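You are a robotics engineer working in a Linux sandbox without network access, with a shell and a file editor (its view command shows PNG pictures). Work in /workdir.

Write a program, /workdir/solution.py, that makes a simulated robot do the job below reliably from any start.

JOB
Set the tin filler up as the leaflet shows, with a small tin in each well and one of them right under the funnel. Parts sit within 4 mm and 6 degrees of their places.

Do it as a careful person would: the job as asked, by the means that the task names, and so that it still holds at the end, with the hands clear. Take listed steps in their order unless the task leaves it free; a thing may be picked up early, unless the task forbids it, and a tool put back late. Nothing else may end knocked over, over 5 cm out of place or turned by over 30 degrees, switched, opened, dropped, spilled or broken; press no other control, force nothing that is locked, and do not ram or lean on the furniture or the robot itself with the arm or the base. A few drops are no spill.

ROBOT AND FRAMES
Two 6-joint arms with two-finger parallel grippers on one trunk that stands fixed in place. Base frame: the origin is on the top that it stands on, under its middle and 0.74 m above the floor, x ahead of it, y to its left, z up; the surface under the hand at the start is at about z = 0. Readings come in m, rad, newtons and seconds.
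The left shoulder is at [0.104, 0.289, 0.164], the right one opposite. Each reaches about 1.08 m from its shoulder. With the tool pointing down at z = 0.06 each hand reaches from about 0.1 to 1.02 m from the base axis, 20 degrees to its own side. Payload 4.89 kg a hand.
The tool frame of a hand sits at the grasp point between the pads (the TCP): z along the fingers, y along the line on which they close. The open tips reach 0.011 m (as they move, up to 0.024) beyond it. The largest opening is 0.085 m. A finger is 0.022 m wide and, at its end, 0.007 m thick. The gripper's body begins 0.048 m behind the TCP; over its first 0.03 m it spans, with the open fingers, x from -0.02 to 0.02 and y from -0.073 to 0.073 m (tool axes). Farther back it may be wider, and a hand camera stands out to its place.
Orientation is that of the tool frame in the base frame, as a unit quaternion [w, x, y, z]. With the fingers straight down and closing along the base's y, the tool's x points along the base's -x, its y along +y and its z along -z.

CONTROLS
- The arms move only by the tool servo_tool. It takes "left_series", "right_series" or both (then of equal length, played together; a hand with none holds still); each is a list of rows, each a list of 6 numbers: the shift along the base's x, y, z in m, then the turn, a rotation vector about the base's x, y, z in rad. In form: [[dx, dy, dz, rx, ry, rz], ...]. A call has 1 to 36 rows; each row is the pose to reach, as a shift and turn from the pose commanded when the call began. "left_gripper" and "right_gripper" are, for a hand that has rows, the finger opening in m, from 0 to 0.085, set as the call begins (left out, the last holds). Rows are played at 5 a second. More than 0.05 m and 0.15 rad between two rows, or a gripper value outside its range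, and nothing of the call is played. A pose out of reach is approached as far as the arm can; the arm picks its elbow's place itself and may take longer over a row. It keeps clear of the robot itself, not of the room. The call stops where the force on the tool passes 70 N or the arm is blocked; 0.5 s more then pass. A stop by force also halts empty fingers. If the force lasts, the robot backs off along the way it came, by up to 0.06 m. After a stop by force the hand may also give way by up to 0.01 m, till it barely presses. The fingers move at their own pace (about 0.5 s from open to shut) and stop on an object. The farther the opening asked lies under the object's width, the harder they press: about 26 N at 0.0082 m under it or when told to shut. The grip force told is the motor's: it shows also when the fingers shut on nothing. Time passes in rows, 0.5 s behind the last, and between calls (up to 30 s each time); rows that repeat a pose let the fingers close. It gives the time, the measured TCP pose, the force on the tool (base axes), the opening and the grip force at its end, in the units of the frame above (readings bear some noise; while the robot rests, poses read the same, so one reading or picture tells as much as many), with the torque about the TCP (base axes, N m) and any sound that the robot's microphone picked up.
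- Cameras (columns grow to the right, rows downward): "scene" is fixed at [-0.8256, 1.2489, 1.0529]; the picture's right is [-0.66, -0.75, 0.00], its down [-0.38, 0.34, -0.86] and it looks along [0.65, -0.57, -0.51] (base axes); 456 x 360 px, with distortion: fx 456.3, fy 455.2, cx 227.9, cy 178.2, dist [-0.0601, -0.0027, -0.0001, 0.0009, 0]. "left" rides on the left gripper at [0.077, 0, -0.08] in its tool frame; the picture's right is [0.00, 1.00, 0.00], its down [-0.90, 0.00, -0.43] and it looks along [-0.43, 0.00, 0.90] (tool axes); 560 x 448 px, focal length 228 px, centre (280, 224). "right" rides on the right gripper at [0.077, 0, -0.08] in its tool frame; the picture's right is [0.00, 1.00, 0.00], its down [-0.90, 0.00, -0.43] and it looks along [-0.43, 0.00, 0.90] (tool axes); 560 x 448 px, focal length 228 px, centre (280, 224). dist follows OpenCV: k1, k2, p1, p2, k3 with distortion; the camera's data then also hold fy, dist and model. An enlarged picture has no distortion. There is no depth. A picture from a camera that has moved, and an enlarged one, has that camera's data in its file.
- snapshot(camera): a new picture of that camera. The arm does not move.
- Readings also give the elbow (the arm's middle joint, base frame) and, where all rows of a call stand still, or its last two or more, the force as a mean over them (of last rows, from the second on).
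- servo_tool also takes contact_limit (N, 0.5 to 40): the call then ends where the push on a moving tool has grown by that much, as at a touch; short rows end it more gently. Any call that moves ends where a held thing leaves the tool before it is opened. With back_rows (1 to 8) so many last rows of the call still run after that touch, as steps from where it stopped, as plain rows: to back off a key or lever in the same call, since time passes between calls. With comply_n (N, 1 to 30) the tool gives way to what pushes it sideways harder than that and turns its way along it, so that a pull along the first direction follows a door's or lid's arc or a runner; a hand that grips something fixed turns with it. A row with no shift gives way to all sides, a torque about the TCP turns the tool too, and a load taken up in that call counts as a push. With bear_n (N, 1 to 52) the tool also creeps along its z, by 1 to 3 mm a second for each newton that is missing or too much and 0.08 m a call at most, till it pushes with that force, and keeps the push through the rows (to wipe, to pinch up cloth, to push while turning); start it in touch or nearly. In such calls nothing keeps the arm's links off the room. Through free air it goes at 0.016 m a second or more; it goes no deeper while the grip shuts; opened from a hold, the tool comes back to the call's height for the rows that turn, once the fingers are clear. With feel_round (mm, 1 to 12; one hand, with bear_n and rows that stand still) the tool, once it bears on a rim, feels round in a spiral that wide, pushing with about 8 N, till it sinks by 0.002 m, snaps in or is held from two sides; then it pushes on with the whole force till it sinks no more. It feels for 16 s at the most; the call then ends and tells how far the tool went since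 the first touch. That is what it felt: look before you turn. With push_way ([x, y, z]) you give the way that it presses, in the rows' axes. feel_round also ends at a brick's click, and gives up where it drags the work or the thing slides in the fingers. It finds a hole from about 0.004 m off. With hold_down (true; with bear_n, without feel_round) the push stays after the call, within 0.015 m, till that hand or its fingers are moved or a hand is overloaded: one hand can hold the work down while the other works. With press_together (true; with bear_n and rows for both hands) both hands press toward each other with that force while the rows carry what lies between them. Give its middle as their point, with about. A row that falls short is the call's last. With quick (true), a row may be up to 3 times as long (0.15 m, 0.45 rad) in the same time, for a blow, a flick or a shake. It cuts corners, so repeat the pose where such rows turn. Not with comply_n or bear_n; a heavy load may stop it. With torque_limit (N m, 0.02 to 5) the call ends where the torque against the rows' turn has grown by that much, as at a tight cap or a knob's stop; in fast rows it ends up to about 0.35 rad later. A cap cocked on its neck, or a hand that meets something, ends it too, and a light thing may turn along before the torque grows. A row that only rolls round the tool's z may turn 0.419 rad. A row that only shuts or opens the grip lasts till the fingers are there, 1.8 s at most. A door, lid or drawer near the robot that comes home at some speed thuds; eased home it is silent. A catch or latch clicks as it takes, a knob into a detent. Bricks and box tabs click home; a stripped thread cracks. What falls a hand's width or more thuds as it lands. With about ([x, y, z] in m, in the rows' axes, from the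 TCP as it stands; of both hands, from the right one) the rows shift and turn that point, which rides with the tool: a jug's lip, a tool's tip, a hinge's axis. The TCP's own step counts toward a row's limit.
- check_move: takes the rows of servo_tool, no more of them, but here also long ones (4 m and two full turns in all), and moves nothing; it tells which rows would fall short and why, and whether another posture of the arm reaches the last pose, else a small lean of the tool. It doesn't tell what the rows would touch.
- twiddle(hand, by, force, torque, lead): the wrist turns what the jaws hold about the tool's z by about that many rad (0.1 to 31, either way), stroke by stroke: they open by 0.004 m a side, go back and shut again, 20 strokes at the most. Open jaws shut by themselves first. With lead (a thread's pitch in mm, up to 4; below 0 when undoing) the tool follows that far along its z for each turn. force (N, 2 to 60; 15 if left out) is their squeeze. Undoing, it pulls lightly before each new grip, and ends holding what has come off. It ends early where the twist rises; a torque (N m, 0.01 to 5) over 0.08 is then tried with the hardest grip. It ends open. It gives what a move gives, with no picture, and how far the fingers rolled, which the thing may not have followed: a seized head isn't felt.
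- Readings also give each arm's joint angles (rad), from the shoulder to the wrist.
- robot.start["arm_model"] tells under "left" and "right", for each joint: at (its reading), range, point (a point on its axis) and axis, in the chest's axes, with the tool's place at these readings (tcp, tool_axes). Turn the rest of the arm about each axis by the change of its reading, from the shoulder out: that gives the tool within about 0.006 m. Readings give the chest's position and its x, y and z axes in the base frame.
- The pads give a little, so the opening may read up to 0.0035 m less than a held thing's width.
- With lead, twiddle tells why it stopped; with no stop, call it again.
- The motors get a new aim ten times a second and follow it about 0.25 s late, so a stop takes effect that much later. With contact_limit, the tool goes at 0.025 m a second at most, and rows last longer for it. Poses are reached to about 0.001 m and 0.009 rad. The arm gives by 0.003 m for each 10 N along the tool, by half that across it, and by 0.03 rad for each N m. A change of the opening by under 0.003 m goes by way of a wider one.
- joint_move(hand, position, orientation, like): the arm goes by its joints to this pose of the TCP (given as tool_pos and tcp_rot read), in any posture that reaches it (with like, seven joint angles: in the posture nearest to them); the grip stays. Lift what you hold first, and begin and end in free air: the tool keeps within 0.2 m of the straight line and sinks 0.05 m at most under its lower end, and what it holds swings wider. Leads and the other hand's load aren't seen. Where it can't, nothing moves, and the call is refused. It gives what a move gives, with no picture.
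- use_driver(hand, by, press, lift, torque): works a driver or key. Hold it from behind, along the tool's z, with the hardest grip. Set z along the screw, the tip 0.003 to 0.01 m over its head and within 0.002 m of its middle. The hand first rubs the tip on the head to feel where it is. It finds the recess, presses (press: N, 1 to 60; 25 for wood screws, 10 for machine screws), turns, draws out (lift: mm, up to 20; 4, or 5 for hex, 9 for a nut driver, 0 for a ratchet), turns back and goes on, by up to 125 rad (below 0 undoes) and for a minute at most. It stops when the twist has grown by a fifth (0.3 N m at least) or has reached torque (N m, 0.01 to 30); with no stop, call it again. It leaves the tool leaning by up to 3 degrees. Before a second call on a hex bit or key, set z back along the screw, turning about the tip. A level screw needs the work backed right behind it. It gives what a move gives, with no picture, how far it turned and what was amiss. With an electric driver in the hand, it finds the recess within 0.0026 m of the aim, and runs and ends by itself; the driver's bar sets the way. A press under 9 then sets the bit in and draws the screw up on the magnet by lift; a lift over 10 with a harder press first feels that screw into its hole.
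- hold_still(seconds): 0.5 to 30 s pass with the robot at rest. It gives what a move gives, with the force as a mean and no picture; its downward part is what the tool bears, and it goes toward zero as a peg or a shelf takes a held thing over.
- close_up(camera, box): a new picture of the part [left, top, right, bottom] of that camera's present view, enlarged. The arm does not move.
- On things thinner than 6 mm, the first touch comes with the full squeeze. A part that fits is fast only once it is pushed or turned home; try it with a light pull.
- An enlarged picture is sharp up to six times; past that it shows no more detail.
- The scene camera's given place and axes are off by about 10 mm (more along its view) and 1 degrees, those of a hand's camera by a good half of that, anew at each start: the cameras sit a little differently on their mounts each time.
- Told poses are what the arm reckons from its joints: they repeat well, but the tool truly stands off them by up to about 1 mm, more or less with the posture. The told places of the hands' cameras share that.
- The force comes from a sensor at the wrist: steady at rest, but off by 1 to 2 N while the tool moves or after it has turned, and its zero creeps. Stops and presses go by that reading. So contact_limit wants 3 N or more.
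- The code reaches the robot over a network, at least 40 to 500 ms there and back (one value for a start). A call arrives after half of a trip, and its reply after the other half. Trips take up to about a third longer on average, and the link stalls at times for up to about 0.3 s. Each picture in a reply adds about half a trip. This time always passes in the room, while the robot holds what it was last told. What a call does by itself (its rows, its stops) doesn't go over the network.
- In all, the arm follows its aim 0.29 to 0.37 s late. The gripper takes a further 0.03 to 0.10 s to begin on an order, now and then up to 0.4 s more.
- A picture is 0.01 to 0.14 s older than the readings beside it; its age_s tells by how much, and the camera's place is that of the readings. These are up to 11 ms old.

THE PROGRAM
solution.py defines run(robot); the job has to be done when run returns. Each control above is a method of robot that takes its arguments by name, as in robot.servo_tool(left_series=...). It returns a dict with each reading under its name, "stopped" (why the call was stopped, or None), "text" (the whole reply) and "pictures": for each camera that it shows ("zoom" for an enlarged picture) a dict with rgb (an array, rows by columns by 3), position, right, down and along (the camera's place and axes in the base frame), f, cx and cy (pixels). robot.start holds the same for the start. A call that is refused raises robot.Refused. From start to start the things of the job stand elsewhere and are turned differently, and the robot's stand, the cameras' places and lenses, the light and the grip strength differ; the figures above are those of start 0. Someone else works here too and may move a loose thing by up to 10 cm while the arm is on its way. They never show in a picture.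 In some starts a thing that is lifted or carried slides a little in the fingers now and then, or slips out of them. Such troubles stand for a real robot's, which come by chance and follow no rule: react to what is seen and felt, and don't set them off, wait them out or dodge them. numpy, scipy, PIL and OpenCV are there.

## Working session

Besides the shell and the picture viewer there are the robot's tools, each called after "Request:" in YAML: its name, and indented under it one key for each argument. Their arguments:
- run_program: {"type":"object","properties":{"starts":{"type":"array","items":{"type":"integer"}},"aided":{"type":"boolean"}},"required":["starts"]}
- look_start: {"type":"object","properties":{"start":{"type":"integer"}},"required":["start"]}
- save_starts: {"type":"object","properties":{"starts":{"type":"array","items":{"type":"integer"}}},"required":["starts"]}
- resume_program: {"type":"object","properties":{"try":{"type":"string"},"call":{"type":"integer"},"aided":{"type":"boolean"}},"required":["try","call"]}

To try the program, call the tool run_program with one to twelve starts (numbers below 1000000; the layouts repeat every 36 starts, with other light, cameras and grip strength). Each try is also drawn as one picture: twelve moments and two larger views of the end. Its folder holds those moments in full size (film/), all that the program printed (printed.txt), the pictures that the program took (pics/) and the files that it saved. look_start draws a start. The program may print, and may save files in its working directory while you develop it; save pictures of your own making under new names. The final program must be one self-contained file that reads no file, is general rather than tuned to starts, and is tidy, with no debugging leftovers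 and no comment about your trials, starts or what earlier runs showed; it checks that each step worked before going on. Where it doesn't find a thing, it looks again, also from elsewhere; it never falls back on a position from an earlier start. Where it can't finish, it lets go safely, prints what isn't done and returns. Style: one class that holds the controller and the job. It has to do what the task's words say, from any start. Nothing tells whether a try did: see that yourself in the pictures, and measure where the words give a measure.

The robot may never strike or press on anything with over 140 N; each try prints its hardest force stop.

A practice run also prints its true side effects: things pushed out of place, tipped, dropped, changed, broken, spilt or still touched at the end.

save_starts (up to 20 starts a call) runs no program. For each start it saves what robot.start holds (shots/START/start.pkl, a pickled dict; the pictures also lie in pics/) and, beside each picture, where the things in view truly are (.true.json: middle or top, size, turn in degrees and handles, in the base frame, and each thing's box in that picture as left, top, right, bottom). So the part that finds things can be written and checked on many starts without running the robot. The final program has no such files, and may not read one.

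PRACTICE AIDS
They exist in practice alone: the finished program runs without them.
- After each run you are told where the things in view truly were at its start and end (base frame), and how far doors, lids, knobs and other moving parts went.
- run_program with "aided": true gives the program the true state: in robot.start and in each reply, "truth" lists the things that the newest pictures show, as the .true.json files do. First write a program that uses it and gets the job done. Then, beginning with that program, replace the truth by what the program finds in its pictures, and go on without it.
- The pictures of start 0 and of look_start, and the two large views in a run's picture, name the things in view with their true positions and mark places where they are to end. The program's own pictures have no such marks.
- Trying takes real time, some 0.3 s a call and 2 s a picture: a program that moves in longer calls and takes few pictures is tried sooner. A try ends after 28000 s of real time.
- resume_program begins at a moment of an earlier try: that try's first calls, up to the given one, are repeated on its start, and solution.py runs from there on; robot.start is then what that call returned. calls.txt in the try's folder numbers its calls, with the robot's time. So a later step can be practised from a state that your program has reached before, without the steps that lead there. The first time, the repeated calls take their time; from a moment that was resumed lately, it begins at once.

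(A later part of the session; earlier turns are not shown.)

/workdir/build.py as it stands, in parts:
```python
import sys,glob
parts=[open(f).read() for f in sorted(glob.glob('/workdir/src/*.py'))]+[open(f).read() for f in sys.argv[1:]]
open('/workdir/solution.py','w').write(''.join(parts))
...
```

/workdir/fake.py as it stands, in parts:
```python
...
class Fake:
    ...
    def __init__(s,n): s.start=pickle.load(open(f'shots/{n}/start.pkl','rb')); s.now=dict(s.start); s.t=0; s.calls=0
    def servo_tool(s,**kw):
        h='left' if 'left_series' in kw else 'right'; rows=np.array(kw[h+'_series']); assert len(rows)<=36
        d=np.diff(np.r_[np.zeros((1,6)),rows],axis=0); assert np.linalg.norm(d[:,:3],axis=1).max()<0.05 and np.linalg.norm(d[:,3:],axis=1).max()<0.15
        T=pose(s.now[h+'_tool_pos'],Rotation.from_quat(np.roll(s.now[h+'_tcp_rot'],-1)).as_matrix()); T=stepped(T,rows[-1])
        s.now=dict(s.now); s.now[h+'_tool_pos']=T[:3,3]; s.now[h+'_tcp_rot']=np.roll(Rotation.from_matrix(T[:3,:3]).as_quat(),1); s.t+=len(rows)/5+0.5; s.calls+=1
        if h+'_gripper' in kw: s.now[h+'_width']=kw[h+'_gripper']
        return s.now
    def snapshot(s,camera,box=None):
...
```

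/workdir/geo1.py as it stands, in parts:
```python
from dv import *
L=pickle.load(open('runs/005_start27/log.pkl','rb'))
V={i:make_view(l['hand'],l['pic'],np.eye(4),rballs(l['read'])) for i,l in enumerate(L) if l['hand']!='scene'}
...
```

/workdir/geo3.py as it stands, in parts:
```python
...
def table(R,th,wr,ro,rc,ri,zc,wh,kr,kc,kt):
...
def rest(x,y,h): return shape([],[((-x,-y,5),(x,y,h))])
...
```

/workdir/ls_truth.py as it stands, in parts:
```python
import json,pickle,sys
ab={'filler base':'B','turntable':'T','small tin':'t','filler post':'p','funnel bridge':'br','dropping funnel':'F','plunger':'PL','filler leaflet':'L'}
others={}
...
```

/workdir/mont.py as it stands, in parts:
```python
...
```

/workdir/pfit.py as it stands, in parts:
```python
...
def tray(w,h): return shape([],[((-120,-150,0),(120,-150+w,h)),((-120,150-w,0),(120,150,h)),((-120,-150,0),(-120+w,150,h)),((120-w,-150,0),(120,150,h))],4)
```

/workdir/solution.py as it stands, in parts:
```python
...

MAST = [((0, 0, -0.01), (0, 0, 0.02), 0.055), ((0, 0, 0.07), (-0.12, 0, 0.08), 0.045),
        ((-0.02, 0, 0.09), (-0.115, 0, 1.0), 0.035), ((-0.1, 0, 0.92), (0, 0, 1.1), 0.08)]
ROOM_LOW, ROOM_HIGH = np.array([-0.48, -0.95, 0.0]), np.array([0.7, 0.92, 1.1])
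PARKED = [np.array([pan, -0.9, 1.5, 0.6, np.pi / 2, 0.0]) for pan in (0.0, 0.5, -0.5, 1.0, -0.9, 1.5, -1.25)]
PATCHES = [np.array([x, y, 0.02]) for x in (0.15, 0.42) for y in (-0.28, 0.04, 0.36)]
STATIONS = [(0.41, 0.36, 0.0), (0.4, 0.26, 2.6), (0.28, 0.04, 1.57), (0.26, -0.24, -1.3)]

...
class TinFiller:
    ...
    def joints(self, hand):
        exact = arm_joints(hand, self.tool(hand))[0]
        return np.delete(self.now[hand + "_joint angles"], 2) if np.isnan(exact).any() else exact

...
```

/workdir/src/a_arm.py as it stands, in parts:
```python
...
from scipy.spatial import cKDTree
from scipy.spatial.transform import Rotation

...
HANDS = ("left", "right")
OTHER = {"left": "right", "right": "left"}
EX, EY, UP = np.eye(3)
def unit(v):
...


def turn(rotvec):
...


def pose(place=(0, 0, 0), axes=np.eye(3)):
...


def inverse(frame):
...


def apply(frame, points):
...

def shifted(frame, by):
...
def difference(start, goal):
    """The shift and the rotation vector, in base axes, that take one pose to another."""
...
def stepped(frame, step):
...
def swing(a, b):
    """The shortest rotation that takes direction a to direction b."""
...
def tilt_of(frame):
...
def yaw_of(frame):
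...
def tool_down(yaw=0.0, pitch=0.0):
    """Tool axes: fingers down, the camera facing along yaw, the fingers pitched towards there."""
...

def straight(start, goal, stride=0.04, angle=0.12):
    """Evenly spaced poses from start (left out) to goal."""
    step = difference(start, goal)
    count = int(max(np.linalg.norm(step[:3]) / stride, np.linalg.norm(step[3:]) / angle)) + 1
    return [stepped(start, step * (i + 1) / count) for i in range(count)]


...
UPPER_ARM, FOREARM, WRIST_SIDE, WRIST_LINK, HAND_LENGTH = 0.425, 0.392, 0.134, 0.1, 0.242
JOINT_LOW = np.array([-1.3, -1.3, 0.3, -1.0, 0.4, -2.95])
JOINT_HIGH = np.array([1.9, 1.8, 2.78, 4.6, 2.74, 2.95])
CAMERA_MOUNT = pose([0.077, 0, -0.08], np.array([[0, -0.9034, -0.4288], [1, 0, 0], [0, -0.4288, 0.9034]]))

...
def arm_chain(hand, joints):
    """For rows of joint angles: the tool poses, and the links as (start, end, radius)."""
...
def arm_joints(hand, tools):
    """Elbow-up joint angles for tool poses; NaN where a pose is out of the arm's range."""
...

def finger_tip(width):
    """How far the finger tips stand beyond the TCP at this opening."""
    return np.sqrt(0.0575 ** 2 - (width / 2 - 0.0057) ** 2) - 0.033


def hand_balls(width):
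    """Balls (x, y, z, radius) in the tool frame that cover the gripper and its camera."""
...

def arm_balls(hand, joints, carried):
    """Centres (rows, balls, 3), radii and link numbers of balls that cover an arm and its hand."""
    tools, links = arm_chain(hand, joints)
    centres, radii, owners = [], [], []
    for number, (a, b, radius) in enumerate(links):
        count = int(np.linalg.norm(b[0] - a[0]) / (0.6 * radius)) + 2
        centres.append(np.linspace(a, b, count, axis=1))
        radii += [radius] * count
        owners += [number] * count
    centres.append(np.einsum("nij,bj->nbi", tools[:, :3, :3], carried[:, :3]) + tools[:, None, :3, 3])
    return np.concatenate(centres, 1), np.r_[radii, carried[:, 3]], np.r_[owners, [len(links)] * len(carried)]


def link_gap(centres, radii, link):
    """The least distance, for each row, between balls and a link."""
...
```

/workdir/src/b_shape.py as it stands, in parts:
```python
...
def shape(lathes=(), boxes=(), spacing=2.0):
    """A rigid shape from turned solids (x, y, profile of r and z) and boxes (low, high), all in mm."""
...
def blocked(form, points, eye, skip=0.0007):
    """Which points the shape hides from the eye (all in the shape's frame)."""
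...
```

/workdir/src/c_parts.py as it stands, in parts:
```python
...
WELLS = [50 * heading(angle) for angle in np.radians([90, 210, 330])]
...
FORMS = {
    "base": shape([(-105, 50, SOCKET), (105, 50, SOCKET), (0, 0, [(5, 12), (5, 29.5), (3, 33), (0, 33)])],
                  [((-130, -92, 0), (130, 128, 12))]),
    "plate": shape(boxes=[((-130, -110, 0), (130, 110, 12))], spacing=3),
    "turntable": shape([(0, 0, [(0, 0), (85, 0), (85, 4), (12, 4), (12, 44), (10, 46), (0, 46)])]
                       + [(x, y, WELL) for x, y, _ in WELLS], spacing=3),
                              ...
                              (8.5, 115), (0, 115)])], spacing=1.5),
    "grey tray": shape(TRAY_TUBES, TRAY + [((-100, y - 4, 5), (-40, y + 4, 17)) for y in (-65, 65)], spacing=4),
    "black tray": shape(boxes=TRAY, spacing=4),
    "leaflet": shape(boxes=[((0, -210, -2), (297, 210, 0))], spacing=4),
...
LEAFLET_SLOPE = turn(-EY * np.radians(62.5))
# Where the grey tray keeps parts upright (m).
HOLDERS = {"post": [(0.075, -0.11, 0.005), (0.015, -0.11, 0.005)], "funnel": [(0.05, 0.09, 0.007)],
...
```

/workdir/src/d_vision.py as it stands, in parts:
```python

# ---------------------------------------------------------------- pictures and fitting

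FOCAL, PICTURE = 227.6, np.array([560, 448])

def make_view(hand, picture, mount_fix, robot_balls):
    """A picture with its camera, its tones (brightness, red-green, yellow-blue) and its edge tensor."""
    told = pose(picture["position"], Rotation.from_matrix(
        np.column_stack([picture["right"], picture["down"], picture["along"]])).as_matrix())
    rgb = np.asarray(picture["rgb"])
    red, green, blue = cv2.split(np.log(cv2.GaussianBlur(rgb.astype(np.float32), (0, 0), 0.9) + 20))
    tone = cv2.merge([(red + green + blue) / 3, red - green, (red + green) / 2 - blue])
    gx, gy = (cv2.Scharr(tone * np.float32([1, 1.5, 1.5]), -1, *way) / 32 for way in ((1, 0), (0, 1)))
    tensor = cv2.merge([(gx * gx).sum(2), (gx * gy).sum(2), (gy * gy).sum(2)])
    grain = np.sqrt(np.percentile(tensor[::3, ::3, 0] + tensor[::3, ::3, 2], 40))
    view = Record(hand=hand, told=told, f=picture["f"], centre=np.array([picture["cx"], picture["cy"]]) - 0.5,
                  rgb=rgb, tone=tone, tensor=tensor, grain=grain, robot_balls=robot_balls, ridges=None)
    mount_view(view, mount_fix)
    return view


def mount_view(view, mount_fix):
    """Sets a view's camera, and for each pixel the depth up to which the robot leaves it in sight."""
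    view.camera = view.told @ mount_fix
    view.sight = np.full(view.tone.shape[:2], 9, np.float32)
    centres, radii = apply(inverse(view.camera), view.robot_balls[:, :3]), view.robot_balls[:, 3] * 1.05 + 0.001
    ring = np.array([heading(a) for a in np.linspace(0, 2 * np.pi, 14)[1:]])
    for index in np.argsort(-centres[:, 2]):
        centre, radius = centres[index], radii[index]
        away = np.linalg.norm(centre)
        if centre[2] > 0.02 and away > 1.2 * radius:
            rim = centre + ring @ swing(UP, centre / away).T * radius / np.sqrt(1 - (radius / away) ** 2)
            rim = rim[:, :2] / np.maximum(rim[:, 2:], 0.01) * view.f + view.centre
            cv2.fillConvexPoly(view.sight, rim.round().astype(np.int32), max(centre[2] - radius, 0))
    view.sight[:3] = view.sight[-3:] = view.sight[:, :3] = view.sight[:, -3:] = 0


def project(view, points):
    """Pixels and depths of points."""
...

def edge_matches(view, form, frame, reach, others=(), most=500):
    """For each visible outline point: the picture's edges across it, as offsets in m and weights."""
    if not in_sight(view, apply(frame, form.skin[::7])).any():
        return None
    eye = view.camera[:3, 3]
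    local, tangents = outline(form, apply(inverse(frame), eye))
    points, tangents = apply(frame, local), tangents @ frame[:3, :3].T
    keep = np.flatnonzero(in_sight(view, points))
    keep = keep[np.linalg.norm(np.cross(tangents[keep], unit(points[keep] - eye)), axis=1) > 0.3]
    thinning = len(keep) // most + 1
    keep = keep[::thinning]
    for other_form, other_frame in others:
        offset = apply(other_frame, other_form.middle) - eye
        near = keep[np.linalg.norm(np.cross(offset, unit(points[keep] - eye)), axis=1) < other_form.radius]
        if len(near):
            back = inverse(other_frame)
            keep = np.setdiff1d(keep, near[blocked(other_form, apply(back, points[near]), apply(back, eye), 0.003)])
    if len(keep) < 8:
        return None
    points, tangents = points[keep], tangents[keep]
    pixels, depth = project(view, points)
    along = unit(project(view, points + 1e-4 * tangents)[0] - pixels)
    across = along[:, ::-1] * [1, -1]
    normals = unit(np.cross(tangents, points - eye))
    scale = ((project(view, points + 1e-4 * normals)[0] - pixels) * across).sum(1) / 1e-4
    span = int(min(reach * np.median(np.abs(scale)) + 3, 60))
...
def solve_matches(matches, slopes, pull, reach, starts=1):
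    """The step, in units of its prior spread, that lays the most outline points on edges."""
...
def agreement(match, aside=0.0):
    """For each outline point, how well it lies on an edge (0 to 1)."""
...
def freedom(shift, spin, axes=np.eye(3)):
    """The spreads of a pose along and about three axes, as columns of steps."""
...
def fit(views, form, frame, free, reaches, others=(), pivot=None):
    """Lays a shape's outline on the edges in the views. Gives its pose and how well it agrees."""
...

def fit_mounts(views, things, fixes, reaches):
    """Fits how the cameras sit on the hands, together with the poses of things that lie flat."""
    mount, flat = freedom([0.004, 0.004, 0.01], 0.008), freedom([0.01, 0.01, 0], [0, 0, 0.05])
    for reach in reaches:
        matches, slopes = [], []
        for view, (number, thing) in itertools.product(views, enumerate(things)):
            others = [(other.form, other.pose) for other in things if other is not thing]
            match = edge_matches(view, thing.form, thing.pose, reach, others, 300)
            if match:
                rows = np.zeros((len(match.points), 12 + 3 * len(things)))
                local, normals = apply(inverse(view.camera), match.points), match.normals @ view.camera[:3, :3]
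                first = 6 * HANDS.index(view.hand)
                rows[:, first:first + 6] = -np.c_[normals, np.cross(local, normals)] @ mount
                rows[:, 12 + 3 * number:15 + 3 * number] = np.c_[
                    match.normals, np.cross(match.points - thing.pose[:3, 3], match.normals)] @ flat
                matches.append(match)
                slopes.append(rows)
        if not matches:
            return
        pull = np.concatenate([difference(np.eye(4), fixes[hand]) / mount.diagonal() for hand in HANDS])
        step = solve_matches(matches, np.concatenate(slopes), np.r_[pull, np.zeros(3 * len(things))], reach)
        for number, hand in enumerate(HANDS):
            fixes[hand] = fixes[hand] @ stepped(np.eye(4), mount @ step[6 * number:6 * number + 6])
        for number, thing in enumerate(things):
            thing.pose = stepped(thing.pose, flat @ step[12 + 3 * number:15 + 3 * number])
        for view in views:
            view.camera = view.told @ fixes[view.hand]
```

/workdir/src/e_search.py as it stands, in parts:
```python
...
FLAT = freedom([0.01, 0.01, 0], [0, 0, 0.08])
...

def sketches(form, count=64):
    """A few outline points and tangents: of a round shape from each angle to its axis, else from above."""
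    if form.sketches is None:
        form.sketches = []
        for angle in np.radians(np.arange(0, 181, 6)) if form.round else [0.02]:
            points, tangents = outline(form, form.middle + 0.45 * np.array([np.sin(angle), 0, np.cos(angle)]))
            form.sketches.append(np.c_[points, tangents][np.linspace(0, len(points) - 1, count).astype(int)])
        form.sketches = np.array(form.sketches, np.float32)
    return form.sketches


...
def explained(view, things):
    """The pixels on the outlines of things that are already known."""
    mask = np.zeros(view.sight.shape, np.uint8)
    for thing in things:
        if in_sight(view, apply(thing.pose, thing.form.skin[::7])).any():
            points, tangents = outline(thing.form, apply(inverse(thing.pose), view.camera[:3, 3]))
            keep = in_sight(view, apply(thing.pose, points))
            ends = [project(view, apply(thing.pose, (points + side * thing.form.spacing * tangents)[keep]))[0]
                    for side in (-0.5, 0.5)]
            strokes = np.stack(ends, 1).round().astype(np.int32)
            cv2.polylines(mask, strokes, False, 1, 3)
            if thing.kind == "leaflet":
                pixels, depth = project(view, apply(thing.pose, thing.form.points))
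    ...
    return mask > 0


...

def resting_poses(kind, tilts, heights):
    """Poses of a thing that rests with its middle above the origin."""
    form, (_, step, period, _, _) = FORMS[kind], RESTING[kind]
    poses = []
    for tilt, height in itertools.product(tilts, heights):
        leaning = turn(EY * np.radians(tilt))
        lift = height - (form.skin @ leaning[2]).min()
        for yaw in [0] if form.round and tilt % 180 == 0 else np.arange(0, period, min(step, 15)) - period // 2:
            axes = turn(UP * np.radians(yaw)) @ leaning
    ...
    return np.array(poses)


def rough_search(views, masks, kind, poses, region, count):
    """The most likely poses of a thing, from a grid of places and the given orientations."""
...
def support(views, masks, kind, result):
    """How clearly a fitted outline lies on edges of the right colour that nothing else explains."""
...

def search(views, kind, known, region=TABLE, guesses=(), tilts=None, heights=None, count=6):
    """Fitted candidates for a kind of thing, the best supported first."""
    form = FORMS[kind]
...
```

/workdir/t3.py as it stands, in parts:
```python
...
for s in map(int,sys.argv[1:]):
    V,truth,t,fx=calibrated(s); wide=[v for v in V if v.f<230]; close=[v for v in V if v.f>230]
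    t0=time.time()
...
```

View /workdir/runs/006_start2/film.png

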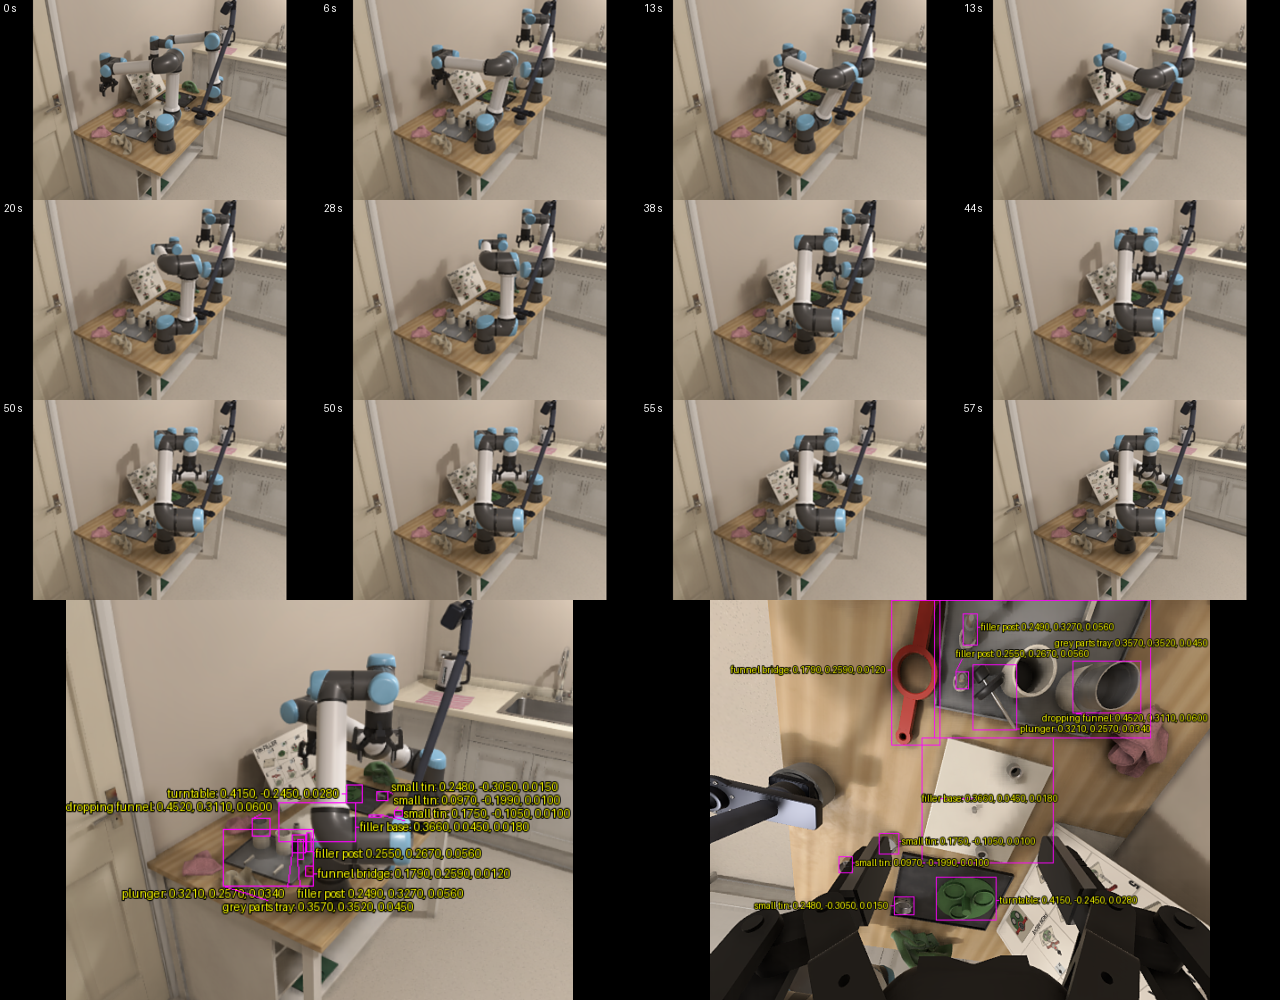

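```bash
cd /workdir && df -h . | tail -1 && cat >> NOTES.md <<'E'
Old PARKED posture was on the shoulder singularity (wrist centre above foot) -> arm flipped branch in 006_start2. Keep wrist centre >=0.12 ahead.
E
python3 - <<'E'
import re
s=open('src/a_arm.py').read()
s=s.replace("JOINT_LOW = np.array([-1.3,","JOINT_LOW = np.array([-1.7,")
s=s.replace('''def finger_tip(width):''','''def wrist_lead(joints):
    """How far the wrist stands ahead of the arm's foot; near zero the arm may tip into another posture."""
    _, lift, bend, pitch, _, _ = np.transpose(joints)
    return UPPER_ARM * np.sin(lift) + FOREARM * np.sin(lift + bend) + WRIST_LINK * np.cos(lift + bend - pitch)


def finger_tip(width):''')
s=s.replace('''def arm_balls(hand''','''def load_balls(form, grip):
    """Balls in the tool frame that cover a held shape."""
    points = form.skin[np.unique(np.round(form.skin / 0.014), axis=0, return_index=True)[1]]
    return np.c_[apply(grip, points), np.full(len(points), 0.008)]


def arm_balls(hand''')
s=s.replace('''def straight(start, goal, stride=0.04, angle=0.12):
    """Evenly spaced poses from start (left out) to goal."""
    step = difference(start, goal)
    count = int(max(np.linalg.norm(step[:3]) / stride, np.linalg.norm(step[3:]) / angle)) + 1
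    return [stepped(start, step * (i + 1) / count) for i in range(count)]
''','''def apart(a, b, distance, angle):
    """How far two poses differ, in units of a distance or of an angle, whichever gives more."""
    step = difference(a, b)
    return max(np.linalg.norm(step[:3]) / distance, np.linalg.norm(step[3:]) / angle)
''')
s=s.replace('''CAMERA_MOUNT = ''','''MAST = [((0, 0, -0.01), (0, 0, 0.02), 0.055), ((0, 0, 0.07), (-0.12, 0, 0.08), 0.045),
        ((-0.02, 0, 0.09), (-0.115, 0, 1.0), 0.035), ((-0.1, 0, 0.92), (0, 0, 1.1), 0.08)]
MAST_BALLS = np.array([[*centre, radius] for a, b, radius in MAST
                       for centre in np.linspace(a, b, int(np.linalg.norm(np.subtract(a, b)) / radius) + 2)])
OPEN = 0.085
CAMERA_MOUNT = ''')
open('src/a_arm.py','w').write(s)

s=open('src/d_vision.py').read()
s=s.replace('''def make_view(hand, picture, mount_fix, robot_balls):''','''def make_view(hand, picture, mount_fix, robot_balls):''')
s=s.replace('''    view = Record(hand=hand, told=told, f=picture["f"], centre=np.array([picture["cx"], picture["cy"]]) - 0.5,
                  rgb=rgb, tone=tone, tensor=tensor, grain=grain, robot_balls=robot_balls, ridges=None)
    mount_view(view, mount_fix)
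    return view


def mount_view(view, mount_fix):
    """Sets a view's camera, and for each pixel the depth up to which the robot leaves it in sight."""
    view.camera = view.told @ mount_fix
    view.sight = np.full(view.tone.shape[:2], 9, np.float32)
''','''    view = Record(hand=hand, camera=told @ mount_fix, f=picture["f"], tone=tone, tensor=tensor, grain=grain,
                  centre=np.array([picture["cx"], picture["cy"]]) - 0.5, robot_balls=robot_balls)
    mask_robot(view)
    return view


def mask_robot(view):
    """Works out for each pixel the depth up to which the robot leaves it in sight."""
    view.sight, view.ridges = np.full(view.tone.shape[:2], 9, np.float32), None
''')
s=s.replace('''    rgb = np.asarray(picture["rgb"])
    red, green, blue = cv2.split(np.log(cv2.GaussianBlur(rgb.astype(np.float32), (0, 0), 0.9) + 20))''','''    red, green, blue = cv2.split(np.log(cv2.GaussianBlur(np.float32(picture["rgb"]), (0, 0), 0.9) + 20))''')
s=s.replace("if centre[2] > 0.02 and away > 1.2 * radius:","if centre[2] > 0.005 and away > 1.2 * radius:")
s=s.replace('''def edge_matches(view''','''def hidden(things, points, eye):
    """Which points the things hide from the eye."""
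    out, rays = np.zeros(len(points), bool), unit(points - eye)
    for thing in things:
        near = ~out & (np.linalg.norm(np.cross(middle_of(thing) - eye, rays), axis=1) < thing.form.radius)
        if near.any():
            back = inverse(thing.pose)
            out[near] = blocked(thing.form, apply(back, points[near]), apply(back, eye), 0.003)
    return out


def edge_matches(view''')
a=s.index("    for other_form, other_frame in others:"); b=s.index("    if len(keep) < 8:")
s=s[:a]+"    keep = keep[~hidden(others, points[keep], eye)]\n"+s[b:]
a=s.index("def fit_mounts")
s=s[:a]+'''def fit_cameras(views, things, camera_free, thing_free, reaches, others=()):
    """Corrects each hand's views, and the things' poses, so that they agree. Gives the corrections."""
    count = thing_free.shape[1]
    gone, fixes = np.zeros(12 + count * len(things)), {hand: np.eye(4) for hand in HANDS}
    for reach in reaches:
        matches, slopes = [], []
        for view, (number, thing) in itertools.product(views, enumerate(things)):
            match = edge_matches(view, thing.form, thing.pose, reach, [*without(things, thing), *others], 300)
            if match:
                rows = np.zeros((len(match.points), len(gone)))
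                local, normals = apply(inverse(view.camera), match.points), match.normals @ view.camera[:3, :3]
                first = 6 * HANDS.index(view.hand)
                rows[:, first:first + 6] = -np.c_[normals, np.cross(local, normals)] @ camera_free
                first, levers = 12 + count * number, match.points - thing.pose[:3, 3]
                rows[:, first:first + count] = np.c_[match.normals, np.cross(levers, match.normals)] @ thing_free
                matches.append(match)
                slopes.append(rows)
        if not matches:
            break
        step = solve_matches(matches, np.concatenate(slopes), gone, reach)
        gone += step
        moves = {hand: stepped(np.eye(4), camera_free @ part) for hand, part in zip(HANDS, step[:12].reshape(2, 6))}
        fixes = {hand: fixes[hand] @ moves[hand] for hand in HANDS}
        for thing, part in zip(things, step[12:].reshape(len(things), count)):
            thing.pose = stepped(thing.pose, thing_free @ part)
        for view in views:
            view.camera = view.camera @ moves[view.hand]
    return fixes
'''
open('src/d_vision.py','w').write(s)

s=open('src/c_parts.py').read()
a=s.index("# Where the grey tray keeps")
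s=s[:a]+'''FIXTURES = ("base", "leaflet", "grey tray", "black tray")
# The leaflet's steps in their order, with each part's places on the base (the tins': on the turntable).
SEATS = {"turntable": [(0, 0, 12)], "tin": [well + 4 * UP for well in WELLS], "post": [(-105, 50, 12), (105, 50, 12)],
         "bridge": [(0, 50, 96)], "funnel": [(0, 50, 50)], "plunger": [(0, 50, 72)]}
# How far above its place a part begins to go in, and the turn after which it looks the same (degrees).
ENTRY = {"turntable": 21, "tin": 8, "post": 24, "bridge": 17, "funnel": 20, "plunger": 25}
SYMMETRY = {"turntable": 120, "bridge": 180}
# Where the grey tray keeps parts upright.
HOLDERS = {"post": [(75, -110, 5), (15, -110, 5)], "funnel": [(50, 90, 7)], "plunger": [(50, -15, 7)]}
# Grips, the best first: x and z of the gripped spot, the width there, the room for the finger tips along
# and across the part's axis, and the angles between that axis and the fingers (degrees).
SLANTS = (45, 60, 30, 75, 90)
GRIPS = {
    "turntable": [(0, 36, 24, 17, 30, (0,)), (0, 38, 24, 11, 30, (0, 30, 45))],
    "tin": [(0, 15, 52, 5.8, 30, (0,)), (0, 10, 52, 8, 30, (45, 135))],
    "post": [(0, 68, 16, 18, 30, (0,)), (0, 76, 16, 8, 30, (0,)), (0, 66, 16, 20, 6, SLANTS)],
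    "bridge": [(0, 6, 78, 6, 30, (0,)), (0, 6, 78, 3.5, 30, (0,)), (55, 6, 22, 4, 30, (0,)), (-55, 6, 22, 4, 30, (0,)),
               (0, 6, 78, 6, 30, (15, 30))],
    "funnel": [(0, 85, 56, 15, 30, (0,)), (0, 85, 56, 19, 16, SLANTS), (0, 60, 66, 20, 20, (135,))],
    "plunger": [(0, 105, 23.6, 13, 30, (0,)), (0, 106, 23.6, 15.5, 14, SLANTS), (0, 106, 23.6, 15.5, 7, SLANTS),
                (0, 58, 6, 14, 14, (135,))],
}


def make_thing(kind, frame):
    return Record(kind=kind, form=FORMS[kind], pose=frame)


def middle_of(thing):
    return apply(thing.pose, thing.form.middle)


def skin_of(thing):
    return apply(thing.pose, thing.form.skin)


def without(things, *left_out):
    return [thing for thing in things if not any(thing is other for other in left_out)]


def seated_pose(thing, seat):
    """Of the poses that put a thing in a seat, the one nearest to its present orientation."""
    axes = swing(thing.pose[:3, 2], seat[:3, 2]) @ thing.pose[:3, :3]
    if thing.kind in SYMMETRY:
        period = np.radians(SYMMETRY[thing.kind])
        axes = seat[:3, :3] @ turn(UP * period * round(yaw_of(seat[:3, :3].T @ axes) / period))
    return pose(seat[:3, 3], axes)


def sits_in(thing, seat):
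    """Whether a thing is in a seat; the turntable also has to hold a well under the funnel's place."""
    centred = pose(thing.form.middle)
    return apart(thing.pose @ centred, seated_pose(thing, seat) @ centred, 0.0032,
                 0.04 if thing.kind == "turntable" else 0.085) < 1


def grips_of(kind):
    """The tool's poses in a part's frame, each with the width between the pads."""
    for x, z, width, along, across, leans in GRIPS[kind]:
        for lean in np.radians([sign * lean for lean in leans for sign in ((1, -1) if lean else (1,))]):
            sine, cosine = max(abs(np.sin(lean)), 1e-6), max(abs(np.cos(lean)), 1e-6)
            past = min((along - 11 * sine) / cosine, (across - 11 * cosine) / sine) / 1000
            tool = pose([x / 1000, 0, z / 1000], tool_down(0, lean)) @ pose(UP * (past - finger_tip(width / 1000)))
            yield tool, width / 1000
'''
open('src/c_parts.py','w').write(s)

s=open('src/e_search.py').read()
a=s.index("FLAT = "); b=s.index("def sketches")
s=s[:a]+'''FIXED, FLAT, LOOSE = freedom(0, 0), freedom([0.01, 0.01, 0], [0, 0, 0.08]), freedom([0.008, 0.008, 0.004], 0.12)
TABLE = (np.array([-0.04, -0.52]), np.array([0.68, 0.62]))
# How each thing may rest: usual and rare tilts, step and period of its turn (degrees), step of its place (m).
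RESTING = {
    "plate": ([0], [], 6, 180, 0.014), "base": ([0], [], 5, 360, 0.01), "leaflet": ([-62.5], [], 4, 40, 0.01),
    "grey tray": ([0], [], 5, 360, 0.01), "black tray": ([0], [], 5, 180, 0.01),
    "turntable": ([0], [], 10, 120, 0.007), "bridge": ([0, -8, 8], [-18, 18, -28, 28], 5, 180, 0.008),
    "tin": ([0], [20, 90, 160, 180], 15, 360, 0.004), "post": ([0], [75, 90, 105], 8, 360, 0.004),
    "funnel": ([0, 64, 76, 95], [25, 45, 115, 180], 15, 360, 0.007),
    "plunger": ([0, 73, 90, 123], [25, 50, 105, 150, 180], 12, 360, 0.006),
}


'''+s[b:]
s=s.replace("form, (_, step, period, _, _) = FORMS[kind], RESTING[kind]","form, (step, period) = FORMS[kind], RESTING[kind][2:4]")
s=s.replace("np.arange(0, period, min(step, 15))","np.arange(0, period, step)")
a=s.index("def search(")
s=s[:a]+'''def upright_axes(frame):
    """The axes of a round thing, turned about its own axis so that y is level."""
    axis = frame[:3, 2]
    return turn(UP * np.arctan2(axis[1], axis[0])) @ turn(EY * tilt_of(frame))


def refit(views, kind, frame, known, reach=0.006, masks=None):
    """A thing fitted to the views from a guess, with its support and how much of it was in sight."""
    form = FORMS[kind]
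    masks = masks or [explained(view, known) for view in views]
    result = fit(views, form, frame, FLAT if kind in FIXTURES else LOOSE, (reach, 0.003, 0.0015), known)
    best = support(views, masks, kind, result)
    place = result.pose[:3, 3]
    if kind in ("tin", "turntable") and tilt_of(result.pose) < 0.15:
        points = np.concatenate([[place * (1 - UP)], *map(skin_of, known)])
        below = points[(np.linalg.norm((points - place)[:, :2], axis=1) < 0.004) & (points[:, 2] < place[2] + 0.006)]
        level = pose([*place[:2], below[:, 2].max(initial=0)], turn(UP * yaw_of(result.pose)))
        level = fit(views, form, level, FLAT, (0.003, 0.0015), known)
        if support(views, masks, kind, level) > 0.85 * best:
            result = level
    frame = pose(result.pose[:3, 3], upright_axes(result.pose)) if form.round else result.pose
    return Record(kind=kind, form=form, pose=frame, support=best, share=result.share)


def search(views, kind, known, region, guesses, thorough):
    """Fitted candidates for a kind of thing: from the guesses, which count a little more, and from a search."""
    masks = [explained(view, known) for view in views]
    usual, rare = RESTING[kind][:2]
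    heights = [0] if kind in FIXTURES else [0.004, 0.016, 0.03] if thorough else [0.004]
    frames = [frame for height in heights for frame in
              rough_search(views, masks, kind, resting_poses(kind, usual + rare * thorough, height), region, 7)]
    found = [refit(views, kind, frame, known, 1.2 * RESTING[kind][4], masks) for frame in [*guesses, *frames]]
    for thing in found[:len(guesses)]:
        thing.support += 0.04
    return found
'''
s=s.replace("def resting_poses(kind, tilts, heights):","def resting_poses(kind, tilts, height):").replace("for tilt, height in itertools.product(tilts, heights):","for tilt in tilts:")
s=s.replace("apply(thing.pose, thing.form.skin[::7])).any():\n            points, tangents","skin_of(thing)[::7]).any():\n            points, tangents")
open('src/e_search.py','w').write(s)
E
cat > src/f_control.py <<'E'


# ---------------------------------------------------------------- the controller and the job

ROOM_LOW, ROOM_HIGH = np.array([-0.48, -0.95]), np.array([0.7, 0.92])
PARKED = [np.array([pan, -0.55, 1.35, 0.8, np.pi / 2, 0.0]) for pan in (0.0, 0.5, -0.5, 1.0, -0.9, 1.5, -1.3, -1.65)]
PATCHES = [np.array([x, y, 0.02]) for x in (0.15, 0.42) for y in (-0.28, 0.04, 0.36)]
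STATIONS = [(0.41, 0.36, 0.0), (0.4, 0.26, 2.6), (0.28, 0.04, 1.57), (0.26, -0.24, -1.3)]
# Slopes (degrees) and distances from which a hand may look at something.
VIEW_RANGES = [(25, 0.26), (25, 0.36), (42, 0.24), (42, 0.34), (60, 0.23), (60, 0.36), (78, 0.4)]
LIKELY, SURE = 0.2, 0.22


class Setback(Exception):
    """A step did not work and may be tried again."""


class TinFiller:
    def __init__(self, robot):
        self.robot = robot
        self.now = robot.start
        self.fixes = {hand: np.eye(4) for hand in HANDS}
        self.held = {hand: None for hand in HANDS}
        self.things = []
        self.lost = []
        self.random = np.random.default_rng(1)

    # ------------------------------------------------------------ readings

    def tool(self, hand):
        axes = Rotation.from_quat(np.roll(self.now[hand + "_tcp_rot"], -1)).as_matrix()
        return pose(self.now[hand + "_tool_pos"], axes)

    def joints(self, hand):
        """Joint angles that match the told tool pose, or the told ones in a posture of another sort."""
        exact, told = arm_joints(hand, self.tool(hand))[0], np.delete(self.now[hand + "_joint angles"], 2)
        return exact if np.abs(exact - told).max() < 0.2 else told

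    def width(self, hand):
        return float(np.clip(self.now[hand + "_width"], 0, OPEN))

    def carried(self, hand):
        """Balls in the tool frame that cover the hand and what it holds."""
        hold = self.held[hand]
        return np.r_[hand_balls(hold.width), load_balls(hold.thing.form, hold.grip)] if hold else hand_balls(OPEN)

    def robot_balls(self, hand):
        centres, radii, _ = arm_balls(hand, self.joints(hand), hand_balls(self.width(hand)))
        return np.c_[centres[0], radii]

    # ------------------------------------------------------------ what is known of the kit

    def kit(self, kind):
        return [thing for thing in self.things if thing.kind == kind]

    def missing(self, kind):
        return len(SEATS.get(kind, [None])) - len(self.kit(kind))

    def seats(self, kind):
        bearers = self.kit("turntable" if kind == "tin" else "base")
        return [bearer.pose @ pose(np.divide(place, 1000)) for bearer in bearers for place in SEATS.get(kind, [])]

    def holders(self, kind):
        return [tray.pose @ pose(np.divide(place, 1000)) for tray in self.kit("grey tray") for place in HOLDERS.get(kind, [])]

    def seated(self, thing):
        return any(sits_in(thing, seat) for seat in self.seats(thing.kind))

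    def standing(self):
        """The things that are not in a hand."""
        return without(self.things, *(hold.thing for hold in self.held.values() if hold))

    def steps_left(self):
        return [kind for kind in SEATS if sum(map(self.seated, self.kit(kind))) < len(SEATS[kind])]

    # ------------------------------------------------------------ keeping clear

    def surroundings(self, hand, leave_out=(), other_arm=True):
        """What an arm has to keep clear of: points on the things, links of the robot and a least height."""
        points = [[-UP], *map(skin_of, without(self.standing(), *leave_out))]
        if self.missing("leaflet"):
            points += [apply(pose([0.485, y, 0], LEAFLET_SLOPE), FORMS["leaflet"].skin[::5]) for y in (-0.33, 0)]
        other = OTHER[hand]
        links = arm_chain(other, self.joints(other))[1]
        wrist = apply(self.tool(other), [[0, 0.04, -0.06], [0, -0.04, -0.06], [0.08, 0, -0.1], [-0.03, 0, -0.1],
                                         [0, 0.04, -0.005], [0, -0.04, -0.005]])
        links = links + [(a, b, 0.04) for a, b in wrist.reshape(3, 2, 3)] if other_arm else links[:2]
        if self.held[other]:
            points.append(skin_of(self.held[other].thing))
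        return Record(tree=cKDTree(np.concatenate(points), balanced_tree=False), links=links + MAST,
                      floor=0.07 if self.held[hand] and not any(map(self.missing, SEATS)) else 0.125)

    def slack(self, hand, joints, carried, around, close=False):
        """For each row of joint angles, the least room beyond the safety margins (below 0: too near)."""
        centres, radii, owners = arm_balls(hand, joints, carried)
        margins = np.where(owners <= 3, 0.003, 0.012)
        if close:
            margins = np.where(owners < 9, margins, np.where(radii < 0.0055, 0.0, np.where(radii < 0.01, 0.002, 0.005)))
        gaps = np.full(centres.shape[:2], 0.05)
        for group in (radii < 0.02, (radii >= 0.02) & (owners >= 2)):
            low = group & (centres[..., 2] - radii < 0.3)
            gaps[low] = (around.tree.query(centres[low], distance_upper_bound=radii[group].max() + 0.02)[0]
                         - np.broadcast_to(radii + margins, low.shape)[low])
        floor = np.where(owners <= 3, -1, margins + 0.001 if close else around.floor)
        gaps = np.minimum(gaps, centres[..., 2] - radii - floor)
        gaps = np.minimum(gaps, np.minimum(centres[..., :2] - ROOM_LOW, ROOM_HIGH - centres[..., :2]).min(2) - radii)
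        least = np.minimum(gaps.min(1), np.minimum(wrist_lead(joints) - 0.13, 0.05))
        coarse = (owners >= 2) & ((radii > 0.0085) | (np.arange(len(radii)) % 3 == 0))
        own_links = arm_chain(hand, joints)[1][:6]
        for links, movers in ((around.links, coarse), (own_links, coarse & (owners >= 8))):
            for link in links:
                least = np.minimum(least, link_gap(centres[:, movers], radii[movers], link) - (0.01 if close else 0.02))
        return least

    def slack_at(self, hand, tools, carried, around, close=False):
        """The slack at each tool pose; -1 where it is out of reach."""
        joints = arm_joints(hand, tools)
        reached, least = ~np.isnan(joints).any(1), np.full(len(joints), -1.0)
        if reached.any():
            least[reached] = self.slack(hand, joints[reached], carried, around, close)
        return least

    def route(self, hand, goal):
        """Joint angles along a clear way to the goal, or None."""
        start, carried, around = self.joints(hand), self.carried(hand), self.surroundings(hand)
        ends = self.slack(hand, [start, goal], carried, around)

        def leg(a, b):
            return np.linspace(a, b, int(np.abs((b - a) * [1, 1, 0.8, 0.5, 0.5, 0.25]).sum() / 0.03) + 2)

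        def clear(a, b):
            rows = leg(a, b)
            near_end = [np.minimum(0, least - 0.002 + 0.02 * np.abs(rows - end).sum(1))
                        for end, least in zip((start, goal), ends)]
            wanted = np.minimum(*near_end)
            return all((self.slack(hand, rows[pick], carried, around) >= wanted[pick]).all()
                       for pick in (slice(None, None, 6), slice(None)))

        def raised(joints, height):
            tool = arm_chain(hand, joints)[0][0]
            return arm_joints(hand, shifted(tool, UP * max(height - tool[2, 3], 0)))[0]

        def detours():
            yield []
            for height in (0.14, 0.18, 0.23, 0.3, 0.38, 0.46):
                yield [raised(start, height), raised(goal, height)]
            for attempt in range(100):
                middle = start + (goal - start) * self.random.random(6)
                middle = np.clip(middle + self.random.normal(size=6) * (0.1 + attempt / 200), JOINT_LOW, JOINT_HIGH)
                height = self.random.uniform(0.1, 0.45)
                yield [raised(start, height), middle, raised(goal, height)]

        for stops in detours():
            stops = [start, *(stop for stop in stops if not np.isnan(stop).any()), goal]
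            if all(clear(a, b) for a, b in zip(stops, stops[1:])):
                return np.concatenate([leg(a, b) for a, b in zip(stops, stops[1:])])
        return None

    def arm_gaps(self, hand, joints, carried, other_joints):
        """For each posture of the other arm, its least distance from this arm in any of these postures."""
        centres, radii, owners = arm_balls(hand, joints, carried)
        others, other_radii, _ = arm_balls(OTHER[hand], other_joints, self.carried(OTHER[hand]))
        centres, radii = centres[:, owners >= 2].reshape(-1, 3), np.tile(radii[owners >= 2], len(centres))
        return np.array([(cdist(other, centres) - radii - other_radii[:, None]).min() for other in others])

    def parkings(self, hand, joints, carried):
        """Folded postures of the other arm that leave room for these postures, the best first."""
        other = OTHER[hand]
        around, bare, now = self.surroundings(other, other_arm=False), self.carried(other), self.joints(other)
        found = []
        for parked, gap in zip(PARKED, self.arm_gaps(hand, joints, carried, PARKED)):
            sweep = np.linspace(np.r_[now[0], parked[1:]], parked, 24)[1:]
            if gap > 0.02 and self.slack(other, sweep, bare, around).min() >= 0:
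                found.append((0.01 * abs(parked[0] - now[0]) - min(gap, 0.08), parked))
        return [parked for _, parked in sorted(found, key=lambda entry: entry[0])]

    def make_way(self, hand, joints, carried, always=False):
        """Folds the other arm away if it is near these postures."""
        other = OTHER[hand]
        gap = self.arm_gaps(hand, joints, carried, self.joints(other))[0]
        if (always or gap < 0.04) and not self.held[other]:
            for parked in self.parkings(hand, joints, carried):
                way = self.route(other, parked)
                if way is not None:
                    return self.follow(other, way)
        if gap < 0.02:
            raise Setback(f"the {other} arm cannot make way")

    def above(self, hand, tool):
        """The lowest pose straight above this one from which the hand can travel."""
        tools = [shifted(tool, UP * rise) for rise in np.arange(0.03, 0.2, 0.01)]
        room = self.slack_at(hand, tools, self.carried(hand), self.surroundings(hand, other_arm=False))
        return tools[np.argmax(room >= min(room.max() - 0.001, 0.002))]

    # ------------------------------------------------------------ moving

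    def servo(self, hand, rows, opening=None, **options):
        """Plays rows of shifts and turns; notices if a held thing is gone. Tells why it stopped early."""
        if opening is not None:
            options[hand + "_gripper"] = float(np.clip(opening, 0, OPEN))
        try:
            self.now = self.robot.servo_tool(**{hand + "_series": np.asarray(rows).tolist()}, **options)
        except self.robot.Refused as refusal:
            raise Setback(f"a move was refused: {refusal}") from None
        for holder, hold in self.held.items():
            if hold:
                hold.thing.pose = self.tool(holder) @ hold.grip
                if self.width(holder) < max(hold.width - 0.007, 0.0015):
                    self.held[holder] = None
                    self.lose(hold.thing)
                    raise Setback(f"the {hold.thing.kind} slipped out of the fingers")
        return self.now["stopped"]

    def follow(self, hand, way):
        """Takes the arm along closely spaced joint angles, starting and ending softly."""
        tools, pace = list(arm_chain(hand, way)[0]), 0.7 if self.held[hand] else 1.0
        while tools:
            start, rows, lengths = self.tool(hand), [np.zeros(6)], [0.0]
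            while tools and lengths[-1] < 28 and np.linalg.norm(rows[-1][3:]) < 2.7:
                rows.append(difference(start, tools.pop(0)))
                move = rows[-1] - rows[-2]
                lengths.append(lengths[-1] + max(np.linalg.norm(move[:3]) / 0.045, np.linalg.norm(move[3:]) / 0.14) / pace)
            count = int(lengths[-1]) + 3
            speeds = np.minimum(np.minimum(np.arange(count) + 1, count - np.arange(count)), 3)
            marks = np.cumsum(speeds) / speeds.sum() * lengths[-1]
            eased = np.transpose([np.interp(marks, lengths, column) for column in np.transpose(rows)])
            stopped = self.servo(hand, eased, None if self.held[hand] else OPEN)
            if stopped or apart(self.tool(hand), stepped(start, rows[-1]), 0.015, 0.08) > 1:
                raise Setback(f"the {hand} arm fell short: {stopped}")

    def travel(self, hand, tool):
        """Takes the tool to a pose through free air."""
        goal = arm_joints(hand, tool)[0]
        if np.isnan(goal).any():
            raise Setback(f"a pose is out of the {hand} arm's reach")
        for insist in (False, True):
            self.make_way(hand, [goal], self.carried(hand), insist)
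            way = self.route(hand, goal)
            if way is not None:
                return self.follow(hand, way)
        raise Setback(f"the {hand} arm finds no clear way")

    def glide(self, hand, goal, limit=10, **options):
        """Moves the tool slowly and straight to a pose, stopping at a touch. Tells whether nothing stopped it."""
        count = min(int(apart(self.tool(hand), goal, 0.005, 0.05)) + 1, 36)
        rows = np.linspace(0, difference(self.tool(hand), goal), count + 1)[1:]
        return not self.servo(hand, rows, contact_limit=limit, **options)

    def settle(self, hand, goal, **options):
        """Glides to a pose and works off what the arm lags behind."""
        for _ in range(3):
            if not self.glide(hand, goal, **options):
                return False
            if apart(self.tool(hand), goal, 0.0004, 0.005) < 1:
                break
        return True

    def set_fingers(self, hand, opening):
        self.servo(hand, np.zeros((3, 6)), opening)
E
cat > src/g_look.py <<'E'

    # ------------------------------------------------------------ looking

    def look(self, hand, point=None, radius=None):
        """A view from a hand's camera: the whole picture, or one enlarged around a point."""
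        if point is None:
            picture = self.robot.snapshot(camera=hand)["pictures"][hand]
        else:
            local = apply(inverse(self.tool(hand) @ CAMERA_MOUNT @ self.fixes[hand]), point)
            half = PICTURE / 2 * np.clip(radius / max(local[2], 0.01) * FOCAL / 224, 1 / 6, 1)
            middle = np.clip(local[:2] / max(local[2], 0.01) * FOCAL + PICTURE / 2, half, PICTURE - half)
            box = np.r_[middle - half, middle + half].round().astype(int).tolist()
            picture = self.robot.close_up(camera=hand, box=box)["pictures"]["zoom"]
        return make_view(hand, picture, self.fixes[hand], np.concatenate([*map(self.robot_balls, HANDS), MAST_BALLS]))

    def viewpoints(self, hand, thing, eyes, busy):
        """Rated tool poses from which a hand sees a thing, best from another side than the given eyes."""
        other, middle = OTHER[hand], middle_of(thing)
        points = skin_of(thing)[::len(thing.form.skin) // 40]
        tools = []
        for yaw, (slope, away) in itertools.product(np.radians(np.arange(0, 360, 30)), VIEW_RANGES):
            axes = tool_down(yaw, np.radians(65 - slope))
            tools.append(pose(middle - axes @ (CAMERA_MOUNT[:3, 3] + away * CAMERA_MOUNT[:3, 2]), axes))
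        bare = hand_balls(OPEN)
        tools = np.array(tools)[self.slack_at(hand, tools, bare, self.surroundings(hand, other_arm=False)) > 0.002]
        if unit(apply(inverse(self.tool(hand) @ CAMERA_MOUNT), middle))[2] > 0.96 and self.width(hand) > 0.08:
            tools = np.r_[tools, [self.tool(hand)]]
        if not len(tools):
            return
        joints = arm_joints(hand, tools)
        gaps = self.arm_gaps(other, [self.joints(other), *busy], self.carried(other), joints)
        centres, radii, _ = arm_balls(hand, joints, bare[::3])
        fixed_balls = np.r_[self.robot_balls(other), MAST_BALLS]
        others = [each for each in self.standing() if np.linalg.norm(middle_of(each) - middle) > 0.002]
        for tool, posture, gap, own in zip(tools, joints, gaps, centres):
            if gap > 0.05 or not len(busy):
                eye, balls = apply(tool, CAMERA_MOUNT[:3, 3]), np.r_[fixed_balls, np.c_[own, radii]]
                seen = (link_gap(balls[None, :, :3], balls[:, 3], (eye, points, 0)) > 0) & ~hidden(others, points, eye)
                alike = sum((unit((eye - middle)[:2]) @ unit((earlier - middle)[:2]) + 0.2) ** 2 for earlier in eyes)
                effort = np.abs((posture - self.joints(hand)) * [1, 1, 1, 0.5, 0.5, 0.3]).sum() + 4 * (gap < 0.05)
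                yield (seen.mean() - np.linalg.norm(eye - middle) - 0.3 * alike - 0.025 * effort
                       - 0.5 * abs(unit(eye - middle)[2] - 0.6)), hand, tool

    def go_and_see(self, hands, thing, eyes=(), busy=()):
        """Takes one of the hands to where it sees a thing well. Tells which, or None."""
        rated = [entry for hand in hands for entry in self.viewpoints(hand, thing, eyes, busy)]
        for _, hand, tool in sorted(rated, key=lambda entry: -entry[0])[:6]:
            if apart(self.tool(hand), tool, 0.002, 0.02) < 1 or self.try_travel(hand, tool):
                return hand
        return None

    def try_travel(self, hand, tool):
        """Travels if there is a way; only the loss of a held thing counts as a setback."""
        count = len(self.things)
        try:
            self.travel(hand, tool)
        except Setback:
            if len(self.things) < count:
                raise
            return False
        return True

    def look_around(self, thing, radius, count):
        """Yields a growing list of views of a thing, each from a new side."""
        views = []
        for _ in range(count):
            hand = self.go_and_see(HANDS, thing, [view.camera[:3, 3] for view in views])
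            if hand:
                views.append(self.look(hand, middle_of(thing), radius))
                yield views

    def survey(self, scatter):
        """Wide and enlarged views of the whole table from several places, with both hands."""
        wide, close = [], []
        for hand, side in zip(HANDS, (1, -1)):
            other = OTHER[hand]
            self.try_travel(other, arm_chain(other, PARKED[4 if other == "right" else 5])[0][0])
            for x, y, yaw in STATIONS + scatter * self.random.uniform(-1, 1, (len(STATIONS), 3)) * [0.06, 0.1, 0.6]:
                axes = tool_down(-side * yaw)
                eye = np.array([x, side * y, 0.41])
                if self.try_travel(hand, pose(eye - axes @ CAMERA_MOUNT[:3, 3], axes)):
                    wide.append(self.look(hand))
                    close += [self.look(hand, patch, 0.19) for patch in PATCHES
                              if unit(eye - patch)[2] > 0.72 and 50 < project(wide[-1], patch)[0][1] < 300]
        return wide, close

    # ------------------------------------------------------------ finding things

    def lose(self, thing):
        self.things = without(self.things, thing)
        self.lost.append(thing)

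    def calibrate(self, views, things, reaches):
        """Finds how the cameras sit on the hands, from views of things that lie flat."""
        fixes = fit_cameras(views, things, freedom([0.004, 0.004, 0.01], 0.008), FLAT, reaches)
        self.fixes = {hand: self.fixes[hand] @ fixes[hand] for hand in HANDS}
        for view in views:
            mask_robot(view)

    def identify(self, kind, views, region=TABLE, thorough=False):
        """Adds the missing things of a kind that the views show."""
        if not self.missing(kind):
            return
        earlier = [thing for thing in self.lost if thing.kind == kind]
        found = search(views, kind, self.things, region, self.holders(kind) + self.seats(kind) * bool(earlier), thorough)
        for thing in found:
            thing.support -= 0.03 * sum(apart(thing.pose, other.pose, 0.008, 4) < 1 for other in earlier)
        for thing in sorted(found, key=lambda thing: -thing.support):
            fresh = all(np.median(cKDTree(skin_of(other)).query(skin_of(thing)[::5])[0]) > 0.008 for other in self.kit(kind))
            if self.missing(kind) and fresh and thing.support > (0.16 if kind in FIXTURES else LIKELY):
                self.things.append(thing)

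    def take_stock(self, scatter):
        """Surveys the table, calibrates the cameras on the base and finds the whole kit anew."""
        self.fixes = {hand: np.eye(4) for hand in HANDS}
        wide, close = self.survey(scatter)
        masks = [explained(view, []) for view in wide]
        plate = make_thing("plate", rough_search(wide, masks, "plate", resting_poses("plate", [0], 0), TABLE, 1)[0])
        self.calibrate(wide + close, [plate], (0.02, 0.012, 0.006, 0.003, 0.0015))
        ways = [plate.pose @ pose(axes=turn(UP * yaw)) @ pose(-FORMS["base"].middle * EY) for yaw in (0, np.pi)]
        base = max((refit(close, "base", frame, [], 0.002) for frame in ways), key=lambda thing: thing.support)
        if base.support < SURE:
            raise Setback("the base was not found")
        self.things = [base]
        for kind in ("leaflet", "grey tray", "black tray", "turntable"):
            self.identify(kind, wide)
        self.calibrate(close, [base, *self.kit("grey tray"), *self.kit("turntable")], (0.003, 0.002, 0.0015))
        self.identify("bridge", wide)
        for kind in ("tin", "funnel", "plunger", "post"):
            self.identify(kind, close)

    def find(self, kind):
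        """Looks for a missing part: first round the place where it was last, then all over the table."""
        last = [thing for thing in self.lost if thing.kind == kind]
        if last:
            place = middle_of(last[-1])[:2]
            views = [*self.look_around(make_thing("turntable", pose([*place, 0.015])), 0.17, 4)]
            if views:
                self.identify(kind, views[-1], (place - 0.19, place + 0.19), True)
        if self.missing(kind):
            wide, close = self.survey(1)
            for thorough in (False, True):
                self.identify(kind, close + wide, TABLE, thorough)
        if self.missing(kind):
            raise Setback(f"a {kind} was not found")

    def inspect(self, thing):
        """Measures a thing's pose from nearby, from two or three sides."""
        for views in self.look_around(thing, thing.form.radius + 0.02, 3):
            if len(views) > 1:
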